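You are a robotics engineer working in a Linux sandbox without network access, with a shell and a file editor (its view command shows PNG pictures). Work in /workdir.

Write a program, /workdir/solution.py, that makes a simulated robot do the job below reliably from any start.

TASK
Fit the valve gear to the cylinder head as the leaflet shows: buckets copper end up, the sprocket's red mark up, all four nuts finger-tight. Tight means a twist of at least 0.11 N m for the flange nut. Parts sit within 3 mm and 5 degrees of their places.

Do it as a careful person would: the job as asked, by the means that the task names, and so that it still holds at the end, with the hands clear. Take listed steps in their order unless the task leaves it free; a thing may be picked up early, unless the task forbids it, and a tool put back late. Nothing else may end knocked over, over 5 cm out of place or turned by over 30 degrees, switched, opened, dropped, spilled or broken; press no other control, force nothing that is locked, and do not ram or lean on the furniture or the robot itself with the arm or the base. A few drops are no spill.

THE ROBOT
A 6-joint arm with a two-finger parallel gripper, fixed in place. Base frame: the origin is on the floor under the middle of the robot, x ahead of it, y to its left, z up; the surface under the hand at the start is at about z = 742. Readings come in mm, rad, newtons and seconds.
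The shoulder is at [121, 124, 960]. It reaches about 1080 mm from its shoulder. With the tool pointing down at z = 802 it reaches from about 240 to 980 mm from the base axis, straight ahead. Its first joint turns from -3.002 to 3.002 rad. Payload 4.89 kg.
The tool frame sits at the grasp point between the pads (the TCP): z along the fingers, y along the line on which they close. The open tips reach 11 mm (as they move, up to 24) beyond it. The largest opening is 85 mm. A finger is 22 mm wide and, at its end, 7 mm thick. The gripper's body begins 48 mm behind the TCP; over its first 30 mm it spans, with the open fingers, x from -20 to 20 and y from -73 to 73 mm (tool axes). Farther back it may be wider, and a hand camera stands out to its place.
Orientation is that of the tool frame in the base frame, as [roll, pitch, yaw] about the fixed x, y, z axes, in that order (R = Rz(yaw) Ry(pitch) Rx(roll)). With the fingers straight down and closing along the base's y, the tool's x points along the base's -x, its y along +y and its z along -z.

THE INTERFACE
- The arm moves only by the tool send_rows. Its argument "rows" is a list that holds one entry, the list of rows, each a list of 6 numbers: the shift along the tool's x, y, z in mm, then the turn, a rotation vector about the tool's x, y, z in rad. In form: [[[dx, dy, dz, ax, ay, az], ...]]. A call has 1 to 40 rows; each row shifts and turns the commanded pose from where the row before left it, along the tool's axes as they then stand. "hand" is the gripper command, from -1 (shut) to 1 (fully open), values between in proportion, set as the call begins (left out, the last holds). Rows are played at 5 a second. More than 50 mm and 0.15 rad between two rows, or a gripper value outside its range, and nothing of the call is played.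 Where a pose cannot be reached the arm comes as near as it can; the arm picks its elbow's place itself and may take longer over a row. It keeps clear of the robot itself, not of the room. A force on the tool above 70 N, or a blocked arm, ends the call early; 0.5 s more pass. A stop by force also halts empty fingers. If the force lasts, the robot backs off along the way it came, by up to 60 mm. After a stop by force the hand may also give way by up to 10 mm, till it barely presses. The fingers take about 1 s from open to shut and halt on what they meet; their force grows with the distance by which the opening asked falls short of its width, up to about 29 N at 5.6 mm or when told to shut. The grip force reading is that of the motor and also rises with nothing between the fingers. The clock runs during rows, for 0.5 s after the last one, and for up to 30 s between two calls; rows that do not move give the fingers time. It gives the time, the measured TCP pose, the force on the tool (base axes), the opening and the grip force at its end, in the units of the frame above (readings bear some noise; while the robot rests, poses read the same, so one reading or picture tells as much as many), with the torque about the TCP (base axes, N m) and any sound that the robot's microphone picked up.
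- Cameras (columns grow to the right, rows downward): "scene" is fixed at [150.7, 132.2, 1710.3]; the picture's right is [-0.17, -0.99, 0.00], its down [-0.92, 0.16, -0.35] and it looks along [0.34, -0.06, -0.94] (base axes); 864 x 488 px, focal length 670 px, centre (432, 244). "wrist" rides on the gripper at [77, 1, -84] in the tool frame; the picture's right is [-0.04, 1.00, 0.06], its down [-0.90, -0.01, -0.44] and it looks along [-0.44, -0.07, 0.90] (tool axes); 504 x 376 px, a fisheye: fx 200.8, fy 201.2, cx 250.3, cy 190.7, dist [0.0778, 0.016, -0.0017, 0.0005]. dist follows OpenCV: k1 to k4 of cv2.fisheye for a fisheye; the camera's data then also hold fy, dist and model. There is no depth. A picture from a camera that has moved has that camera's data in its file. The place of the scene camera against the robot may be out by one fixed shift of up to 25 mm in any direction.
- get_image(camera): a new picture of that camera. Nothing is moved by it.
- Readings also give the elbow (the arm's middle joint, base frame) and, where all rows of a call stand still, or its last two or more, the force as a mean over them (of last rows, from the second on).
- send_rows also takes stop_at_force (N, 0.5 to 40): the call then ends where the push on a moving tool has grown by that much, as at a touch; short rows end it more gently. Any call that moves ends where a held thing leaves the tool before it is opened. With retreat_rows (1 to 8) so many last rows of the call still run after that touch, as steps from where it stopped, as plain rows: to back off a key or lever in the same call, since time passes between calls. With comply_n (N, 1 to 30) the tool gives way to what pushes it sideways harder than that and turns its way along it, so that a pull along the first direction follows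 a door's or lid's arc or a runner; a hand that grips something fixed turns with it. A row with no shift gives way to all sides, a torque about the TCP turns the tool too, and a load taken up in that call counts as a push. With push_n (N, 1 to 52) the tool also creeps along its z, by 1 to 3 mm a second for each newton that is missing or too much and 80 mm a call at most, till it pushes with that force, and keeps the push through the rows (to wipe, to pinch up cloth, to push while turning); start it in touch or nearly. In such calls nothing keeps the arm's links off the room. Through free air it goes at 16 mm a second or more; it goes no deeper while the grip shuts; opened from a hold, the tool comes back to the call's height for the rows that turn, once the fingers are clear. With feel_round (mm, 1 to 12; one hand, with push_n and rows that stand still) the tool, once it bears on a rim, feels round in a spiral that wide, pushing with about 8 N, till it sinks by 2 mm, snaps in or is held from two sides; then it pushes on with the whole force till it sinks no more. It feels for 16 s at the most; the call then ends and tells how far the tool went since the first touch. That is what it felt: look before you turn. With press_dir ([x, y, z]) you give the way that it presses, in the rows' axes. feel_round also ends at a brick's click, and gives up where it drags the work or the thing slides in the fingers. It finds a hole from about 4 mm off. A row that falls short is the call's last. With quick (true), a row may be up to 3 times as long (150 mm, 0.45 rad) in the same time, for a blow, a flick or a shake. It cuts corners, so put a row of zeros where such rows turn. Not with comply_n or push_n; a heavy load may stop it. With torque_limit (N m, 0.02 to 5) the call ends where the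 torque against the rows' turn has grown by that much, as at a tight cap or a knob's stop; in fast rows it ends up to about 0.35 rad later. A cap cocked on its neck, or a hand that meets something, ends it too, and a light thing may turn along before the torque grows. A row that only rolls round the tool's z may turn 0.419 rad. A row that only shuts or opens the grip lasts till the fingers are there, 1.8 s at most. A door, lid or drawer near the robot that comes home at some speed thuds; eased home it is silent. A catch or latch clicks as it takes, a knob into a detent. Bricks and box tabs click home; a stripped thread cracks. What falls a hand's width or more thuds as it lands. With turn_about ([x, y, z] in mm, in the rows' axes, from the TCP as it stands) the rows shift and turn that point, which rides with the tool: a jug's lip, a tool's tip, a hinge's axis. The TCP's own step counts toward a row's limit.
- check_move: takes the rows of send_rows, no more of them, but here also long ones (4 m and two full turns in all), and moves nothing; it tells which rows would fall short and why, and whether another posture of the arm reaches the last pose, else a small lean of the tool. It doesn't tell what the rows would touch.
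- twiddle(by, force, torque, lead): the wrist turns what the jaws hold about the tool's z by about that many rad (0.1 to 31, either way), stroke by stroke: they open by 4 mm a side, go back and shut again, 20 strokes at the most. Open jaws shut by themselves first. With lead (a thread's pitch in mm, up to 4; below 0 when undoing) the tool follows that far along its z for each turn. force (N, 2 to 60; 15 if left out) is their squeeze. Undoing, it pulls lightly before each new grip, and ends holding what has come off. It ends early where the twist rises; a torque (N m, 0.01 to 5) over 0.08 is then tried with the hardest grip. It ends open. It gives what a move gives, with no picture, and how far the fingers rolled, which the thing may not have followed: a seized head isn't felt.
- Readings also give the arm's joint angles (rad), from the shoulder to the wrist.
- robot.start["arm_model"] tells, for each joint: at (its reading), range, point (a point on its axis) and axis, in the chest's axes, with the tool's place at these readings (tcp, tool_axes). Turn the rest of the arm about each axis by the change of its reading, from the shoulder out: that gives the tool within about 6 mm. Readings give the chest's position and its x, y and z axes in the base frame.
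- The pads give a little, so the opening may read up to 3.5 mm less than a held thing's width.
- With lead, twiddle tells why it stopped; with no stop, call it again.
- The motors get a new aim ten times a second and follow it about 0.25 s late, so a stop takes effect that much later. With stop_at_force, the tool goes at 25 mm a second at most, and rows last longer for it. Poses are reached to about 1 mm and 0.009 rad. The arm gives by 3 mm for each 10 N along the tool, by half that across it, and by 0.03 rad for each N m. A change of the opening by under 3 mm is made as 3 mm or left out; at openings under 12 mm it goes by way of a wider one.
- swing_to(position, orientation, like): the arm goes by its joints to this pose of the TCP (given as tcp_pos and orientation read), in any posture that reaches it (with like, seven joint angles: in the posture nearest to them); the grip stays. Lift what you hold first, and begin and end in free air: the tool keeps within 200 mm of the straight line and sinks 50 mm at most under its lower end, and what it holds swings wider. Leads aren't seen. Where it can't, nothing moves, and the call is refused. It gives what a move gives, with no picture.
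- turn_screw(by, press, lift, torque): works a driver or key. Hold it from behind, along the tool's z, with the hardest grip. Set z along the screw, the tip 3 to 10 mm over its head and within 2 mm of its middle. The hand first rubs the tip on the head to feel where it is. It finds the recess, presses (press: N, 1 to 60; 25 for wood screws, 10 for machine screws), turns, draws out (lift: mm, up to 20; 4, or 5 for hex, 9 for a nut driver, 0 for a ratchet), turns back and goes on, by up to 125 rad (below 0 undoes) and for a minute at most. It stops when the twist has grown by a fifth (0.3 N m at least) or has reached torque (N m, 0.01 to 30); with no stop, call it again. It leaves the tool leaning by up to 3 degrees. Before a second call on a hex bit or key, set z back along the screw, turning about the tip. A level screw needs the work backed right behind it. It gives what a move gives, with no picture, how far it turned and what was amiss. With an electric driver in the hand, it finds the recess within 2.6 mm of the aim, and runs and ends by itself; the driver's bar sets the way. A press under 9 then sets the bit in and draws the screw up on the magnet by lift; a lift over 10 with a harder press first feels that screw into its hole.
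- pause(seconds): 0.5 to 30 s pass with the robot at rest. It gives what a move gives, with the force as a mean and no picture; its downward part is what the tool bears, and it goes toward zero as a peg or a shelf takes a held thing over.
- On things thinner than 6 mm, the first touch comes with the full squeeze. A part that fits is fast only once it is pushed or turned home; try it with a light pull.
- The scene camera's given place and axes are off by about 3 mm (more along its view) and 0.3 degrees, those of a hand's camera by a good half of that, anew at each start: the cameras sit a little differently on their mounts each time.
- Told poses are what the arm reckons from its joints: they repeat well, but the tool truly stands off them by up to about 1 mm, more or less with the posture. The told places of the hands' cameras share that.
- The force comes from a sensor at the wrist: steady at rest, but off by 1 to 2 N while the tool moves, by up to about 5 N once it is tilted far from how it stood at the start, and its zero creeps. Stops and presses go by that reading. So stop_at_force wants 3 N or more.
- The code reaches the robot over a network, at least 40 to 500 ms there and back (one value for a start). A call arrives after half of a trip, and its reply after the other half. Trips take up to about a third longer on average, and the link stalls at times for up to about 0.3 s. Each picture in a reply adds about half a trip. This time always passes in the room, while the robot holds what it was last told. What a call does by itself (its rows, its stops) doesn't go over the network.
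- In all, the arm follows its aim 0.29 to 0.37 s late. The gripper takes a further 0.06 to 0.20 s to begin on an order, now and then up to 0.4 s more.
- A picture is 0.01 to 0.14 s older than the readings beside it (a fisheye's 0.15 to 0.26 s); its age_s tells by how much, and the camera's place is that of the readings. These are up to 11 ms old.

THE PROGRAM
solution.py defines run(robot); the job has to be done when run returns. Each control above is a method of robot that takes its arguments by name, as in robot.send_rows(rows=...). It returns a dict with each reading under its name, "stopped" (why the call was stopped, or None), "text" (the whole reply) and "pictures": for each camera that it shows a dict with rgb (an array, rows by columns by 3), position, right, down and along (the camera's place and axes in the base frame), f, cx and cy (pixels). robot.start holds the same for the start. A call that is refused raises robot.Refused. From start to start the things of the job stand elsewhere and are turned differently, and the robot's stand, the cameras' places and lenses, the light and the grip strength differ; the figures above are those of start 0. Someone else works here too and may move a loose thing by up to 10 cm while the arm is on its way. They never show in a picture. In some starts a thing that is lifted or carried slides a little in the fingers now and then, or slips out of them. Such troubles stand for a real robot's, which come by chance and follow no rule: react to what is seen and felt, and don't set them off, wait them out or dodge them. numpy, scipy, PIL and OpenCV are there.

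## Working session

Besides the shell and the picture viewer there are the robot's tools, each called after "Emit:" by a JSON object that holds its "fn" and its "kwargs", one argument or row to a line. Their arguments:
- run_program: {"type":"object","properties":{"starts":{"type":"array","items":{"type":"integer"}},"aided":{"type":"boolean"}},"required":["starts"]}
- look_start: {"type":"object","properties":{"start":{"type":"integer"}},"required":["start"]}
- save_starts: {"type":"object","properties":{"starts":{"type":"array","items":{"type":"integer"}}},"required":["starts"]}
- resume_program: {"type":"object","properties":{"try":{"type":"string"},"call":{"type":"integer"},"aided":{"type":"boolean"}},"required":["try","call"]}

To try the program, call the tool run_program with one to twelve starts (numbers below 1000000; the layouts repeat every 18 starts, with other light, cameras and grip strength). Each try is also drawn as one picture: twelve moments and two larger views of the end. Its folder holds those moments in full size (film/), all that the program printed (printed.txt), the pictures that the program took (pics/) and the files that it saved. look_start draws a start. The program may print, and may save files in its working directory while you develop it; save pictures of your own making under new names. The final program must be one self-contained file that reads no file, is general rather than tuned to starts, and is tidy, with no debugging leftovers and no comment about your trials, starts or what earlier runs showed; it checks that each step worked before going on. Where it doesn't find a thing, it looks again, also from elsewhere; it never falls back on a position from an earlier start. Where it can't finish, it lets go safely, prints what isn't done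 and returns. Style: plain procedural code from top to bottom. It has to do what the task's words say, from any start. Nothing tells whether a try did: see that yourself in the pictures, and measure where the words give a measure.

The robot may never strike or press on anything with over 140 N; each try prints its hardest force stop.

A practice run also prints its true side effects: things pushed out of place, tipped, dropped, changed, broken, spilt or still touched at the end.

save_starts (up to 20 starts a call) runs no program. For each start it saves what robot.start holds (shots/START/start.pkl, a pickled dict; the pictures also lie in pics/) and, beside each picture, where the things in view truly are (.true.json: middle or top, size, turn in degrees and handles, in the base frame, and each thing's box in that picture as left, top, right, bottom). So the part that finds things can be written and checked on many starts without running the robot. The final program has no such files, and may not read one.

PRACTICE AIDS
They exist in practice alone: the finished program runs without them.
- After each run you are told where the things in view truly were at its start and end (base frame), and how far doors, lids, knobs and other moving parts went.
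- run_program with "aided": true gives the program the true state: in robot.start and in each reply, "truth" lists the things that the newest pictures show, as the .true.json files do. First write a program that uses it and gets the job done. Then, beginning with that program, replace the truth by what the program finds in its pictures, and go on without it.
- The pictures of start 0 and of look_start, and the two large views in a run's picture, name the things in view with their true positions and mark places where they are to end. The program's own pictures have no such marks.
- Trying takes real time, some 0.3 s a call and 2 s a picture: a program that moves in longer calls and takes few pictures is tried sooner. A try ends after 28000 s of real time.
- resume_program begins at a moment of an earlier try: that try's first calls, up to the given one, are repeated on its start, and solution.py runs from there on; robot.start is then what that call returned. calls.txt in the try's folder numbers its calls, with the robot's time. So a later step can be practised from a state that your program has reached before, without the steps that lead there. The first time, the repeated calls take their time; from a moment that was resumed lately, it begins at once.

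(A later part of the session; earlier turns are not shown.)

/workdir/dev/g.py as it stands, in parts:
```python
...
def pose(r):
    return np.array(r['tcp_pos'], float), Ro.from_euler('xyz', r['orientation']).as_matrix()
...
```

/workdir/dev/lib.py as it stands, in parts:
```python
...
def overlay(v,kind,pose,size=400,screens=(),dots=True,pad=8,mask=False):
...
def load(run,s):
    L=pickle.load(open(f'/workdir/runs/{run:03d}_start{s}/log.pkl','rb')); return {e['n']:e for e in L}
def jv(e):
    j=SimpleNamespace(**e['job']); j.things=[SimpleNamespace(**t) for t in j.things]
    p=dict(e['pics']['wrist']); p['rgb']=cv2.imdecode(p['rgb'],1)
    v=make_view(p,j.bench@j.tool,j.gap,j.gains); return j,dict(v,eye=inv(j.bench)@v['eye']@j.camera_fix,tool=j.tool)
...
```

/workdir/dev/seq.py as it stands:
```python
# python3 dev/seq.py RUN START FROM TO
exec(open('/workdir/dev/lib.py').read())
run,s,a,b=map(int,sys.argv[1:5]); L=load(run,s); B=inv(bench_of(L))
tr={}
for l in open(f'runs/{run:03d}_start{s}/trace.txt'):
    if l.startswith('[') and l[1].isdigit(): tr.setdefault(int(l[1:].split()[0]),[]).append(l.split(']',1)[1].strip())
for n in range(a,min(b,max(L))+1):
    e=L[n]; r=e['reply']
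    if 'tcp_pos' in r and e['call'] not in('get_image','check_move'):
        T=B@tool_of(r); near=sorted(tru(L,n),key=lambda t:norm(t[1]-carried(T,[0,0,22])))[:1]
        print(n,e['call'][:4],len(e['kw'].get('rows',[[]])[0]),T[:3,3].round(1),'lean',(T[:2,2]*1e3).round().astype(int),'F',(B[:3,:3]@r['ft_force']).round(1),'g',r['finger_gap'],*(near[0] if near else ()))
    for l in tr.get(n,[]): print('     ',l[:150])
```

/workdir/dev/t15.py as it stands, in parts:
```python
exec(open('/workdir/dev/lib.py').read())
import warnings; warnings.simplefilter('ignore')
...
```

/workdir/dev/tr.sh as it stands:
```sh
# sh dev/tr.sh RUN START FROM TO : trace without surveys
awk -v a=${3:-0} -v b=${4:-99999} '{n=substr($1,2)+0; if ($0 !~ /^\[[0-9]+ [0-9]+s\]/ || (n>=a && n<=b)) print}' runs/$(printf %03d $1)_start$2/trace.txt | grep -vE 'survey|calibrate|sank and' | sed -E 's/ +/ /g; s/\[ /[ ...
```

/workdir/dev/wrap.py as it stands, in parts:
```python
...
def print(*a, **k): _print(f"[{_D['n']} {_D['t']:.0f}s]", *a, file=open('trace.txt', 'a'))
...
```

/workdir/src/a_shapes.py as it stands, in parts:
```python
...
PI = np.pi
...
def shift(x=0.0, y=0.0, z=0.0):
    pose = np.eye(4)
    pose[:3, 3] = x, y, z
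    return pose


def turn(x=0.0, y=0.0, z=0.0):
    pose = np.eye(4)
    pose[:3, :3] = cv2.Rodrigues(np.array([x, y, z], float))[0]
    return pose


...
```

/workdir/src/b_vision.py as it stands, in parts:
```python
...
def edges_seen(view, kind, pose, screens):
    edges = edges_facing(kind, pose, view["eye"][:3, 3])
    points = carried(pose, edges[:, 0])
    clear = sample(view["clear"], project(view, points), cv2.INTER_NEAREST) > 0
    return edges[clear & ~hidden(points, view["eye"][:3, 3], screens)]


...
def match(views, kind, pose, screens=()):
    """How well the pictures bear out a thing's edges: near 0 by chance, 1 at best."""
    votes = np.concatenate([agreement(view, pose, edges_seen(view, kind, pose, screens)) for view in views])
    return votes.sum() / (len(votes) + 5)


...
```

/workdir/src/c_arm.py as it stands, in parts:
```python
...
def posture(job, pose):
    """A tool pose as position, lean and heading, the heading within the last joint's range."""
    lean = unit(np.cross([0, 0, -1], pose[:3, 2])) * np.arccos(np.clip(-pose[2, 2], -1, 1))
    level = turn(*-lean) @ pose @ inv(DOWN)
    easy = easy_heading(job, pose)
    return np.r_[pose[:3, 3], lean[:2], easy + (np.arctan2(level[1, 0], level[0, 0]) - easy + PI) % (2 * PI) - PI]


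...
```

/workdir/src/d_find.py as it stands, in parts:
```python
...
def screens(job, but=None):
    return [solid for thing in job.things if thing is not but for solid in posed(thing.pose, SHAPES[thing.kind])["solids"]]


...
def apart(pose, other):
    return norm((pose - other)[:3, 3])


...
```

Emit:
{"fn": "run_program", "kwargs": {
  "starts": [40,41,43,45,47,48,51,52],
  "aided": true
}}

```text
start 40: the program ran to its end; ended at 1263 s after 314 calls; force stops 0; side effects: none; picture: runs/015_start40/film.png
truly, at the start (base frame, mm): tappet bucket middle [680.0, -273.0, 763.0], turned -174.0 degrees; tappet bucket middle [380.0, -365.0, 763.0], turned -113.0 degrees; tappet bucket middle [556.0, -197.0, 763.0], turned -159.0 degrees; tappet bucket middle [493.0, -212.0, 763.0], turned -146.0 degrees; camshaft middle [399.0, -251.0, 783.0], turned -128.0 degrees; bearing cap middle [652.0, -376.0, 758.0], turned -16.0 degrees; bearing cap middle [393.0, -499.0, 758.0], turned 74.0 degrees; oil pipe middle [525.0, -106.0, 782.0], turned -128.0 degrees; flange nut middle [335.0, -386.0, 756.0], turned 36.0 degrees; flange nut middle [491.0, -255.0, 756.0], turned 62.0 degrees; flange nut middle [293.0, -382.0, 756.0], turned 32.0 degrees; flange nut middle [559.0, -432.0, 756.0], turned -36.0 degrees
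truly, at the end (base frame, mm): tappet bucket middle [559.0, -297.0, 797.0], turned 97.0 degrees; tappet bucket middle [497.0, -376.0, 797.0], turned 177.0 degrees; tappet bucket middle [529.0, -337.0, 797.0], turned 140.0 degrees; tappet bucket middle [467.0, -416.0, 797.0], turned 126.0 degrees; camshaft middle [506.0, -366.0, 823.0], turned -128.0 degrees; bearing cap middle [544.0, -317.0, 832.0], turned 52.0 degrees; bearing cap middle [482.0, -396.0, 832.0], turned 52.0 degrees; oil pipe middle [548.0, -383.0, 816.0], turned 52.0 degrees; flange nut middle [463.0, -381.0, 848.0], turned 48.0 degrees; flange nut middle [501.0, -411.0, 848.0], turned 36.0 degrees; flange nut middle [563.0, -332.0, 848.0], turned 18.0 degrees; flange nut middle [525.0, -303.0, 848.0], turned -43.0 degrees; valve gear leaflet middle [700.0, -530.0, 882.0], turned -129.0 degrees; scrap tray middle [326.0, -663.0, 764.0], turned -119.0 degrees

start 41: the program ran to its end; ended at 1349 s after 302 calls; force stops 0; side effects: none; picture: runs/015_start41/film.png
truly, at the start (base frame, mm): tappet bucket middle [637.0, -282.0, 752.0], turned -50.0 degrees; tappet bucket middle [407.0, -423.0, 752.0], turned 19.0 degrees; tappet bucket middle [766.0, -258.0, 752.0], turned 178.0 degrees; tappet bucket middle [677.0, -448.0, 752.0], turned 156.0 degrees; camshaft middle [410.0, -324.0, 773.0], turned -128.0 degrees; bearing cap middle [363.0, -547.0, 748.0], turned 38.0 degrees; bearing cap middle [555.0, -569.0, 748.0], turned 27.0 degrees; oil pipe middle [537.0, -181.0, 772.0], turned -128.0 degrees; flange nut middle [330.0, -500.0, 746.0], turned 89.0 degrees; flange nut middle [405.0, -522.0, 746.0], turned -49.0 degrees; flange nut middle [495.0, -298.0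, 746.0], turned -121.0 degrees; flange nut middle [316.0, -419.0, 746.0], turned -61.0 degrees; filter cover middle [116.0, -651.0, 774.0], turned -87.0 degrees; scrap tray middle [293.0, -693.0, 754.0], turned -151.0 degrees
truly, at the end (base frame, mm): tappet bucket middle [477.0, -490.0, 786.0], turned -72.0 degrees; camshaft middle [516.0, -440.0, 812.0], turned -128.0 degrees; bearing cap middle [493.0, -471.0, 822.0], turned 52.0 degrees; bearing cap middle [555.0, -392.0, 822.0], turned 51.0 degrees; oil pipe middle [558.0, -458.0, 806.0], turned 52.0 degrees; flange nut middle [573.0, -407.0, 838.0], turned 98.0 degrees; flange nut middle [473.0, -456.0, 838.0], turned -134.0 degrees; flange nut middle [511.0, -485.0, 838.0], turned -141.0 degrees; flange nut middle [536.0, -377.0, 838.0], turned -33.0 degrees; valve gear leaflet middle [729.0, -617.0, 871.0], turned -121.0 degrees; scrap tray middle [293.0, -693.0, 754.0], turned -151.0 degrees

start 43: the program ran to its end; ended at 1612 s after 419 calls; force stops 0; side effects: none; picture: runs/015_start43/film.png
truly, at the start (base frame, mm): tappet bucket middle [484.0, -74.0, 754.0], turned 111.0 degrees; tappet bucket middle [660.0, -209.0, 754.0], turned 174.0 degrees; tappet bucket middle [597.0, -132.0, 754.0], turned 173.0 degrees; tappet bucket middle [705.0, -179.0, 754.0], turned -118.0 degrees; camshaft middle [426.0, -203.0, 774.0], turned -132.0 degrees; bearing cap middle [411.0, -488.0, 749.0], turned 176.0 degrees; bearing cap middle [254.0, -389.0, 749.0], turned -33.0 degrees; oil pipe middle [561.0, -67.0, 773.0], turned -132.0 degrees; flange nut middle [315.0, -280.0, 747.0], turned -71.0 degrees; flange nut middle [442.0, -274.0, 747.0], turned -115.0 degrees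; flange nut middle [340.0, -324.0, 747.0], turned -124.0 degrees; flange nut middle [650.0, -323.0, 747.0], turned 57.0 degrees; large yellow gear middle [697.0, -6.0, 747.0], turned -82.0 degrees
truly, at the end (base frame, mm): tappet bucket middle [482.0, -372.0, 788.0], turned 14.0 degrees; tappet bucket middle [549.0, -297.0, 788.0], turned 104.0 degrees; camshaft middle [524.0, -325.0, 814.0], turned -132.0 degrees; bearing cap middle [499.0, -354.0, 823.0], turned -132.0 degrees; bearing cap middle [566.0, -279.0, 823.0], turned 48.0 degrees; oil pipe middle [565.0, -345.0, 807.0], turned 48.0 degrees; flange nut middle [583.0, -295.0, 839.0], turned -51.0 degrees; flange nut middle [548.0, -263.0, 839.0], turned -135.0 degrees; flange nut middle [481.0, -337.0, 839.0], turned -94.0 degrees; flange nut middle [517.0, -369.0, 839.0], turned 62.0 degrees; valve gear leaflet middle [738.0, -440.0, 873.0], turned -135.0 degrees; scrap tray middle [303.0, -572.0, 755.0], turned -131.0 degrees

start 45: the program ran to its end; ended at 1710 s after 506 calls; force stops 0; side effects: none; picture: runs/015_start45/film.png
truly, at the start (base frame, mm): tappet bucket middle [523.0, -122.0, 745.0], turned -168.0 degrees; tappet bucket middle [426.0, -183.0, 745.0], turned -56.0 degrees; tappet bucket middle [745.0, -129.0, 745.0], turned 76.0 degrees; tappet bucket middle [663.0, -231.0, 745.0], turned -164.0 degrees; camshaft middle [363.0, -156.0, 766.0], turned -131.0 degrees; bearing cap middle [331.0, -410.0, 741.0], turned -150.0 degrees; bearing cap middle [222.0, -307.0, 741.0], turned -35.0 degrees; oil pipe middle [497.0, -20.0, 765.0], turned -131.0 degrees; flange nut middle [549.0, -327.0, 739.0], turned 43.0 degrees; flange nut middle [320.0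, -457.0, 739.0], turned 155.0 degrees; flange nut middle [165.0, -448.0, 739.0], turned 85.0 degrees; flange nut middle [404.0, -404.0, 739.0], turned -71.0 degrees; scrap tray middle [263.0, -549.0, 747.0], turned -124.0 degrees; valve gear leaflet middle [702.0, -409.0, 865.0], turned -124.0 degrees; filter leaflet middle [266.0, -820.0, 865.0], turned -150.0 degrees
truly, at the end (base frame, mm): tappet bucket middle [455.0, -288.0, 779.0], turned 82.0 degrees; tappet bucket middle [521.0, -212.0, 779.0], turned 34.0 degrees; tappet bucket middle [422.0, -325.0, 779.0], turned -29.0 degrees; tappet bucket middle [488.0, -250.0, 779.0], turned 81.0 degrees; camshaft middle [463.0, -277.0, 806.0], turned -131.0 degrees; bearing cap middle [504.0, -231.0, 815.0], turned -132.0 degrees; bearing cap middle [437.0, -306.0, 815.0], turned 49.0 degrees; oil pipe middle [504.0, -298.0, 799.0], turned 49.0 degrees; flange nut middle [522.0, -247.0, 831.0], turned 35.0 degrees; flange nut middle [420.0, -291.0, 831.0], turned -166.0 degrees; flange nut middle [486.0, -216.0, 831.0], turned 105.0 degrees; flange nut middle [456.0, -322.0, 831.0], turned 154.0 degrees; valve gear leaflet middle [702.0, -409.0, 865.0], turned -124.0 degrees; scrap tray middle [263.0, -549.0, 747.0], turned -124.0 degrees

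start 47: the program ran to its end; ended at 1391 s after 316 calls; force stops 0; side effects: none; picture: runs/015_start47/film.png
truly, at the start (base frame, mm): tappet bucket middle [439.0, -268.0, 763.0], turned -42.0 degrees; tappet bucket middle [351.0, -309.0, 763.0], turned 3.0 degrees; tappet bucket middle [631.0, -483.0, 763.0], turned 34.0 degrees; tappet bucket middle [540.0, -329.0, 763.0], turned 49.0 degrees; camshaft middle [263.0, -432.0, 768.0], turned -120.0 degrees; bearing cap middle [367.0, -686.0, 758.0], turned -94.0 degrees; bearing cap middle [243.0, -623.0, 758.0], turned -11.0 degrees; oil pipe middle [505.0, -258.0, 782.0], turned -137.0 degrees; flange nut middle [318.0, -569.0, 756.0], turned -12.0 degrees; flange nut middle [382.0, -444.0, 756.0], turned -172.0 degrees; flange nut middle [542.0, -368.0, 756.0], turned -52.0 degrees; flange nut middle [302.0, -691.0, 756.0], turned 173.0 degrees
truly, at the end (base frame, mm): tappet bucket middle [434.0, -520.0, 797.0], turned -150.0 degrees; tappet bucket middle [471.0, -486.0, 797.0], turned -74.0 degrees; tappet bucket middle [397.0, -553.0, 797.0], turned -59.0 degrees; tappet bucket middle [508.0, -452.0, 797.0], turned -28.0 degrees; camshaft middle [444.0, -510.0, 823.0], turned -137.0 degrees; bearing cap middle [489.0, -469.0, 832.0], turned -138.0 degrees; bearing cap middle [416.0, -536.0, 832.0], turned 42.0 degrees; oil pipe middle [483.0, -535.0, 816.0], turned 42.0 degrees; flange nut middle [399.0, -519.0, 848.0], turned -80.0 degrees; flange nut middle [505.0, -487.0, 848.0], turned 176.0 degrees; flange nut middle [432.0, -554.0, 848.0], turned -4.0 degrees; flange nut middle [473.0, -451.0, 848.0], turned -137.0 degrees; valve gear leaflet middle [578.0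, -744.0, 882.0], turned -137.0 degrees; scrap tray middle [142.0, -752.0, 764.0], turned -177.0 degrees

start 48: the program ran to its end; ended at 3264 s after 1234 calls; force stops 0; side effects: none; picture: runs/015_start48/film.png
truly, at the start (base frame, mm): tappet bucket middle [603.0, -231.0, 749.0], turned -165.0 degrees; tappet bucket middle [211.0, -470.0, 749.0], turned 125.0 degrees; tappet bucket middle [523.0, -273.0, 749.0], turned -145.0 degrees; tappet bucket middle [375.0, -372.0, 749.0], turned -39.0 degrees; camshaft middle [647.0, -355.0, 754.0], turned -145.0 degrees; bearing cap middle [487.0, -502.0, 745.0], turned 113.0 degrees; bearing cap middle [327.0, -769.0, 745.0], turned 101.0 degrees; oil pipe middle [474.0, -214.0, 769.0], turned -139.0 degrees; flange nut middle [326.0, -417.0, 743.0], turned -126.0 degrees; flange nut middle [432.0, -553.0, 743.0], turned 23.0 degrees; flange nut middle [294.0, -528.0, 743.0], turned 133.0 degrees; flange nut middle [373.0, -600.0, 743.0], turned 55.0 degrees; large yellow gear middle [652.0, -160.0, 743.0], turned -167.0 degrees; large blue gear middle [670.0, -6.0, 743.0], turned 164.0 degrees; large red gear middle [697.0, -98.0, 743.0], turned -179.0 degrees; chain sprocket middle [734.0, -173.0, 743.0], turned -171.0 degrees
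truly, at the end (base frame, mm): tappet bucket middle [433.0, -441.0, 783.0], turned 30.0 degrees; tappet bucket middle [396.0, -474.0, 783.0], turned 98.0 degrees; tappet bucket middle [357.0, -507.0, 783.0], turned 170.0 degrees; tappet bucket middle [471.0, -408.0, 783.0], turned -128.0 degrees; camshaft middle [406.0, -465.0, 809.0], turned -139.0 degrees; bearing cap middle [453.0, -425.0, 819.0], turned -139.0 degrees; bearing cap middle [376.0, -490.0, 819.0], turned -139.0 degrees; oil pipe middle [444.0, -490.0, 803.0], turned 41.0 degrees; flange nut middle [361.0, -472.0, 835.0], turned -140.0 degrees; flange nut middle [468.0, -443.0, 835.0], turned 29.0 degrees; flange nut middle [392.0, -508.0, 835.0], turned 31.0 degrees; flange nut middle [436.0, -406.0, 835.0], turned -20.0 degrees; valve gear leaflet middle [640.0, -617.0, 868.0], turned -143.0 degrees; scrap tray middle [99.0, -656.0, 751.0], turned -118.0 degrees

start 51: the program ran to its end; ended at 1346 s after 315 calls; force stops 0; side effects: none; picture: runs/015_start51/film.png
truly, at the start (base frame, mm): tappet bucket middle [587.0, -355.0, 756.0], turned -109.0 degrees; tappet bucket middle [531.0, -180.0, 756.0], turned -137.0 degrees; tappet bucket middle [706.0, -265.0, 756.0], turned -48.0 degrees; tappet bucket middle [629.0, -416.0, 756.0], turned -31.0 degrees; camshaft middle [353.0, -358.0, 777.0], turned -132.0 degrees; bearing cap middle [295.0, -545.0, 751.0], turned 25.0 degrees; bearing cap middle [407.0, -810.0, 751.0], turned 90.0 degrees; oil pipe middle [488.0, -222.0, 775.0], turned -132.0 degrees; flange nut middle [152.0, -518.0, 749.0], turned 158.0 degrees; flange nut middle [377.0, -428.0, 749.0], turned 86.0 degrees; flange nut middle [147.0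, -575.0, 749.0], turned -158.0 degrees; flange nut middle [234.0, -523.0, 749.0], turned -156.0 degrees; large yellow gear middle [611.0, -213.0, 749.0], turned -85.0 degrees; large red gear middle [652.0, -90.0, 749.0], turned 171.0 degrees; large blue gear middle [676.0, 19.0, 749.0], turned -140.0 degrees; chain sprocket middle [739.0, -130.0, 750.0], turned -100.0 degrees
truly, at the end (base frame, mm): tappet bucket middle [510.0, -415.0, 790.0], turned 162.0 degrees; tappet bucket middle [477.0, -453.0, 790.0], turned -152.0 degrees; tappet bucket middle [443.0, -490.0, 790.0], turned -123.0 degrees; camshaft middle [452.0, -480.0, 816.0], turned -132.0 degrees; bearing cap middle [494.0, -435.0, 825.0], turned 48.0 degrees; bearing cap middle [427.0, -509.0, 825.0], turned 48.0 degrees; oil pipe middle [493.0, -501.0, 809.0], turned -132.0 degrees; flange nut middle [476.0, -418.0, 841.0], turned -134.0 degrees; flange nut middle [409.0, -493.0, 841.0], turned 89.0 degrees; flange nut middle [511.0, -450.0, 841.0], turned -108.0 degrees; flange nut middle [445.0, -525.0, 841.0], turned -121.0 degrees; valve gear leaflet middle [635.0, -633.0, 875.0], turned -127.0 degrees; scrap tray middle [218.0, -775.0, 757.0], turned -165.0 degrees

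start 52: the program ran to its end; ended at 1434 s after 441 calls; force stops 0; side effects: none; picture: runs/015_start52/film.png
truly, at the start (base frame, mm): tappet bucket middle [614.0, -199.0, 762.0], turned -65.0 degrees; tappet bucket middle [435.0, -153.0, 762.0], turned 46.0 degrees; tappet bucket middle [567.0, -56.0, 762.0], turned -53.0 degrees; tappet bucket middle [557.0, -225.0, 762.0], turned -171.0 degrees; camshaft middle [262.0, -222.0, 768.0], turned 35.0 degrees; bearing cap middle [301.0, -484.0, 758.0], turned 49.0 degrees; bearing cap middle [415.0, -643.0, 758.0], turned -170.0 degrees; oil pipe middle [473.0, -93.0, 782.0], turned -131.0 degrees; flange nut middle [441.0, -238.0, 756.0], turned -74.0 degrees; flange nut middle [526.0, -379.0, 756.0], turned 119.0 degrees; flange nut middle [337.0, -436.0, 756.0], turned -66.0 degrees; flange nut middle [234.0, -451.0, 756.0], turned -159.0 degrees; scrap tray middle [200.0, -558.0, 764.0], turned -128.0 degrees; filter cover middle [38.0, -560.0, 784.0], turned -147.0 degrees; sealing collar middle [-71.0, -616.0, 753.0], turned -75.0 degrees; filter leaflet middle [268.0, -888.0, 881.0], turned -121.0 degrees
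truly, at the end (base frame, mm): tappet bucket middle [496.0, -286.0, 796.0], turned -167.0 degrees; tappet bucket middle [397.0, -399.0, 796.0], turned -56.0 degrees; tappet bucket middle [430.0, -361.0, 796.0], turned -160.0 degrees; tappet bucket middle [463.0, -323.0, 796.0], turned 105.0 degrees; camshaft middle [439.0, -350.0, 822.0], turned -131.0 degrees; bearing cap middle [480.0, -305.0, 832.0], turned 48.0 degrees; bearing cap middle [413.0, -380.0, 832.0], turned 49.0 degrees; oil pipe middle [480.0, -371.0, 816.0], turned 49.0 degrees; flange nut middle [431.0, -395.0, 848.0], turned -85.0 degrees; flange nut middle [498.0, -320.0, 848.0], turned 95.0 degrees; flange nut middle [396.0, -364.0, 848.0], turned -140.0 degrees; flange nut middle [462.0, -289.0, 848.0], turned -105.0 degrees; valve gear leaflet middle [631.0, -485.0, 881.0], turned -131.0 degrees; scrap tray middle [200.0, -558.0, 764.0], turned -128.0 degrees
```

```bash
cd /workdir; cat > dev/sum.sh <<'EOF'
# sh dev/sum.sh RUN : one short block a start
for d in runs/$(printf %03d $1)_start*; do s=${d##*start}; printf "== $s: "; sh dev/tr.sh $1 $s | grep -E 'Trying|Stopped|CRASH|Error|fitted\.|direct False|timing|time_cam|could not' | sed -E 's/Trying again: //; s/stopped in row [0-9]+: the held thing left.*/DROP/; s/ take .* room/ room/; s/ direct False cost//; s/timing \[.*\]/roll/; s/time_camshaft TRUE \[.*\]/true/; s/The valve gear is //; s/ the / /g' | tr '\n' ' ' | cut -c1-${2:-900}; echo; done
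EOF
sh dev/sum.sh 15; cat runs/015_start*/trace.txt | grep press | awk '{k=$4; v=$6; if(!(k in lo)||v<lo[k])lo[k]=v; if(!(k in hi)||v>hi[k])hi[k]=v; n[k]++} END{for(k in n)print k,n[k],lo[k],hi[k]}'
```

```text
== 40: [164] roll -0.9 0.73 [164] true 0 [313] roll -1.0 0.78 [313] true 0 [313] fitted. 

== 41: [158] roll -0.6 0.73 [158] true 0 [301] roll -0.3 0.73 [301] true 0 [301] fitted. 

== 43: [50] DROP [161] plan bucket 19 w 26 room 20.0 [255] roll -4.6 0.75 [265] roll -0.4 0.76 [265] true 0 [418] roll -0.3 0.78 [418] true 0 [418] fitted. 

== 45: [63] bucket is not where it was [208] roll -0.5 0.79 [208] true 0 [285] nut is not where it was [322] nut is not where it was [377] nut is not where it was [505] roll -0.7 0.77 [505] true 0 [505] fitted. 

== 47: [157] roll 9.5 0.68 [167] roll -0.3 0.68 [167] true 1 [315] roll 0.0 0.71 [315] true 1 [315] fitted. 

== 48: [40] bucket is not where it was [83] DROP [158] DROP [265] plan bucket 35 w 26 room 3.1 [274] DROP [324] plan bucket 167 w 27 room 4.8 [358] plan bucket 19 w 26 room 20.0 [400] DROP [445] plan bucket 21 w 26 room 16.9 [492] plan bucket 177 w 26 room 17.6 [520] plan bucket 20 w 26 room 20.0 [613] roll 7.3 0.81 [623] roll -0.2 0.82 [623] true 0 [625] plan cap 8 w 66 room 6.6 [638] jaws do not hold cap as they should [680] DROP [765] cap is not in its seat [847] cap is not in its seat [918] cap is not in its seat [969] plan cap 191 w 66 room 10.4 [1002] plan cap 161 w 66 room 8.3 [1033] plan cap 28 w 66 room 13.5 [1083] plan cap 29 w 66 room 20.0 [1233] roll -0.4 0.83 [1233] true 0 [1233] fitted. 

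== 51: [164] roll 0.4 0.75 [164] true 0 [314] roll -0.3 0.77 [314] true 0 [314] fitted. 

== 52: [109] bucket is not where it was [220] roll 6.3 0.77 [230] roll 0.5 0.77 [230] true 0 [256] plan cap 93 w 66 room -0.1 [381] plan nut 15 w 15 room 4.2 [440] roll 1.0 0.76 [440] true 0 [440] fitted. 

cap 19 -0.4 8.9
pipe 8 -0.2 0.7
nut 32 -0.6 0.9
bucket 32 0.1 1.3
```

```bash
cd /workdir && sh dev/tr.sh 15 48 624 1083 | grep -v 'held_now' | awk '/examine TRUE/{sub(/.*examine/,""); printf "%s", $0; next}{sub(/\] \[.*-> /,"] -> "); printf "\n%s", $0}' | cut -c1-150; python3 dev/seq.py 15 48 634 639 | cut -c1-140; sh dev/tr.sh 15 45 280 405 | grep -E 'examine|Trying' | cut -c1-120
```

```text
[625] plan cap direct False cost 8 w 66 take [-24.1 86.5 -28.4 -0.4 0.1 -0.3] give [213.8 -136.2 -28.1 -0.3 0.3 -0.8] room 6.6
[636] pick cap at [-25.7 81.8 -43.3] held [0.17 0.07 15.68] gap 66.0
[637] stop: send_rows stopped in row 7: the held thing left the tool; the commanded pose is F [0.1, 1.3, 0.7] gap 18.0
[638] Trying again: the jaws do not hold the cap as they should
[670] examine cap [-7.5 148.5 -43.4] -> [-7 149.5 -43.4] [173 89 72.5] 0.99 TRUE [-6.6 149.6 -43] 90
[671] plan cap direct True cost 19 w 16 take [269.8 178.8 -18.8 0 0 -2.1] give [-50 0 59 0 0 0] room 20.0
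[679] pick cap at [269.6 179.4 -42.1] held [0.32 0.06 23.05] gap 16.0
[680] stop: send_rows stopped in row 20: the held thing left the tool; the commanded pose is F [0.0, 1.4, -0.3] gap 0.0
[680] Trying again: stopped in row 20: the held thing left the tool; the commanded pose is now the measured one
[730] examine cap [143.1 62.8 -43.4] -> [143.5 62.9 -42.6] [0.1 -0.7 14.4] 1.03
[743] examine nut [100.5 78.6 -45] -> [100.3 78.5 -44.7] [0.1 -0.3 -0] 0.95
[744] plan cap direct True cost 33 w 16 take [143.2 62.7 -19.6 0 0 0.3] give [-50 0 59 0 0 0] room 1.9
[752] pick cap at [143.4 62.9 -43] held [-0.2 -0.06 23.63] gap 16.0
[764] press cap True 8.9
[765] Trying again: the cap is not in its seat
[827] examine cap [-50.6 0.1 40] -> [-50.5 0.2 39.6] [-0.9 -0.7 -0.1] 0.81 TRUE [-50.9 0.2 39.8] 179
[828] plan cap direct True cost 22 w 16 take [-50.8 0.5 62.6 0 0 -0] give [-50 0 59 0 0 0] room 5.1
[837] pick cap at [-50.2 0.2 39.5] held [-0.32 0.06 23.87] gap 16.0
[846] press cap True 8.5
[847] Trying again: the cap is not in its seat
[897] examine cap [-50.3 0.3 39.9] -> [-50.3 0.5 39.6] [-0.4 -0.4 -0.3] 0.79 TRUE [-50.3 1 39.8] 180
[898] plan cap direct True cost 22 w 16 take [-50.5 0.7 62.6 0 0 -0] give [-50 0 59 0 0 0] room 5.3
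[906] pick cap at [-50.2 0.8 39.5] held [-0.37 -0.1 24.07] gap 16.0
[917] press cap True 8.8
[918] Trying again: the cap is not in its seat
[968] examine cap [-50.5 -0.2 39.6] -> [-50.7 -0.3 39.8] [179 0.2 180] 0.81 TRUE [-50.2 -0.5 39.8] 179
[969] plan cap direct False cost 191 w 66 take [-41.5 -0.5 51.7 0 0.6 1.6] give [-278.4 28.4 -34.8 -0.7 -0.7 0.8] room 10.4
[977] pick cap at [-51.7 -0.4 39.2] held [-0.8 -0.02 16.16] gap 66.0
[1001] examine cap [-270 20 -44] -> [-271.1 21.4 -44.1] [150.1 89.7 104.7] 0.97 TRUE [-270.8 21 -43.3] 90
[1002] plan cap direct False cost 161 w 66 take [-7 150 -30.5 -0.2 0 -0.2] give [220 20.7 -30.3 -0.2 0 0] room 8.3
[1014] pick cap at [-6.8 149.7 -44.4] held [-2.37 -0.02 14.11] gap 66.0
[1032] examine cap [220 20 -44] -> [220.4 19.1 -43.5] [179.2 89.5 89.3] 0.99 TRUE [220.7 19.5 -43] 90
[1033] plan cap direct False cost 28 w 66 take [220.4 7.9 -30.1 0.6 0 0] give [220 33.5 -32 -1 0 0] room 13.5
[1042] pick cap at [220.4 19.8 -43.8] held [-1.16 -0.04 16.97] gap 66.0
[1060] examine cap [220 20 -43] -> [219.7 20.9 -42.8] [0.1 -0.4 -89.8] 1.09 TRUE [219.8 21.6 -42] 0
[1061] plan cap direct True cost 19 w 16 take [219.7 21.1 -19.8 0 0 -1.6] give [-50 0 59 0 0 0] room 8.8
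[1069] pick cap at [219.8 21 -43] held [0.17 0.01 23.66] gap 16.0
[1081] press cap True -0.1
[1083] plan cap direct False cost 29 w 66 take [-263.3 13.4 -30.6 0.4 0.4 0.8] give [220 33.6 -31.9 -1 0 -0] room 20.0
634 send 18 [-23.3  87.6 -29.1] lean [-109 -360] F [-0.8 -1.1  0.4] g 77.2 cap [-25.7  81.5 -42.1] -108 0
635 send 1 [-23.4  87.5 -29. ] lean [-112 -357] F [-0.7 -1.1  0.5] g 66.0 cap [-25.7  81.5 -42.1] -108 0
      pick cap at [-25.7  81.8 -43.3] held [ 0.17  0.07 15.68] gap 66.0
637 send 27 [-23.8  84.  108.6] lean [-108 -356] F [-0.9 -0.9  0.7] g 18.0 pipe [-1.  44.3 15.9] -180 0
      stop: send_rows stopped in row 7: the held thing left the tool; the commanded pose is  F [0.1, 1.3, 0.7] gap 18.0
638 send 9 [-23.8  87.2  -7.4] lean [-111 -355] F [-0.6 -0.9  0.3] g 0.0 pipe [-1.  44.3 15.9] -180 0
      Trying again: the jaws do not hold the cap as they should
639 send 1 [-23.8  87.2  -7.3] lean [-111 -355] F [-0.7 -1.   0.2] g 8.2 pipe [-1.  44.3 15.9] -180 0
[285] Trying again: the nut is not where it was
[317] examine nut [-8.4 97.8 -45.2] [0 0.1 0] -> [-8.5 97.5 -45] [0.1 0.2 -0] 0.97
[317] examine TRUE [-8.4 97.6 -44.8] 0
[322] Trying again: the nut is not where it was
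[372] examine nut [-8.5 97.4 -44.9] [0.1 0.3 -0] -> [-8.5 97.4 -45] [-1.3 0 0] 1.00
[372] examine TRUE [-8.4 97.6 -44.8] 0
[377] Trying again: the nut is not where it was
```

```bash
cd /workdir && cat > dev/q.py <<'EOF'
exec(open('/workdir/dev/lib.py').read())
import warnings; warnings.simplefilter('ignore')
def P(t,r): p=shift(*t); p[:3,:3]=Rotation.from_euler('xyz',r,degrees=True).as_matrix(); return p
ims=[]; L=load(15,48)
for n,p in ((730,P([143.5,62.9,-42.6],[0,0,14.4])),(827,P([-50.5,.2,39.6],[0,0,0])),(1060,P([219.7,20.9,-42.8],[0,0,-89.8]))):
    V=[jv(L[m])[1] for m in range(n-12,n+1) if 'pics' in L[m]][-4:]
    print([[match([v],'cap',q).round(2) for v in V] for q in (p,p@turn(y=PI))])
    ims+=[overlay(v,'cap',p@turn(y=PI),300,pad=4,dots=i==0) for i,v in enumerate(V[:3])]
L=load(15,45)
for n in (285,322,377):
    j,v=jv(L[n]); p=j.part; th=min(j.things,key=lambda t:apart(t.pose,p.pose)); sol=screens(j,th)
    print(n,p.pose[:3,3].round(),posture(j,j.tool).round(1),len(edges_seen(v,p.kind,p.pose,sol)),match([v],p.kind,p.pose,sol).round(2)); ims.append(overlay(v,p.kind,p.pose,300,sol,pad=40,mask=True))
cv2.imwrite('v/a.png',np.vstack([np.hstack(ims[i:i+3]) for i in (0,3,6,9)]))
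EOF
python3 dev/q.py | sed 's/array//g;s/np.float64//g'
```

```text
[[(0.58), (0.83), (0.61), (0.82)], [(0.58), (0.7), (0.57), (0.73)]]
[[(0.49), (0.5), (0.5), (0.5)], [(0.48), (0.44), (0.49), (0.53)]]
[[(0.82), (0.74), (0.79), (0.74)], [(0.63), (0.53), (0.59), (0.53)]]
285 [ -9.  98. -45.] [-8.7 98.3 12.1  0.   0.  -0. ] 0 0.0
322 [ -8.  98. -45.] [-8.4 97.5 12.4  0.   0.   0. ] 0 0.0
377 [ -9.  97. -45.] [-8.3 97.8 11.5 -0.  -0.  -0. ] 4 0.29
```

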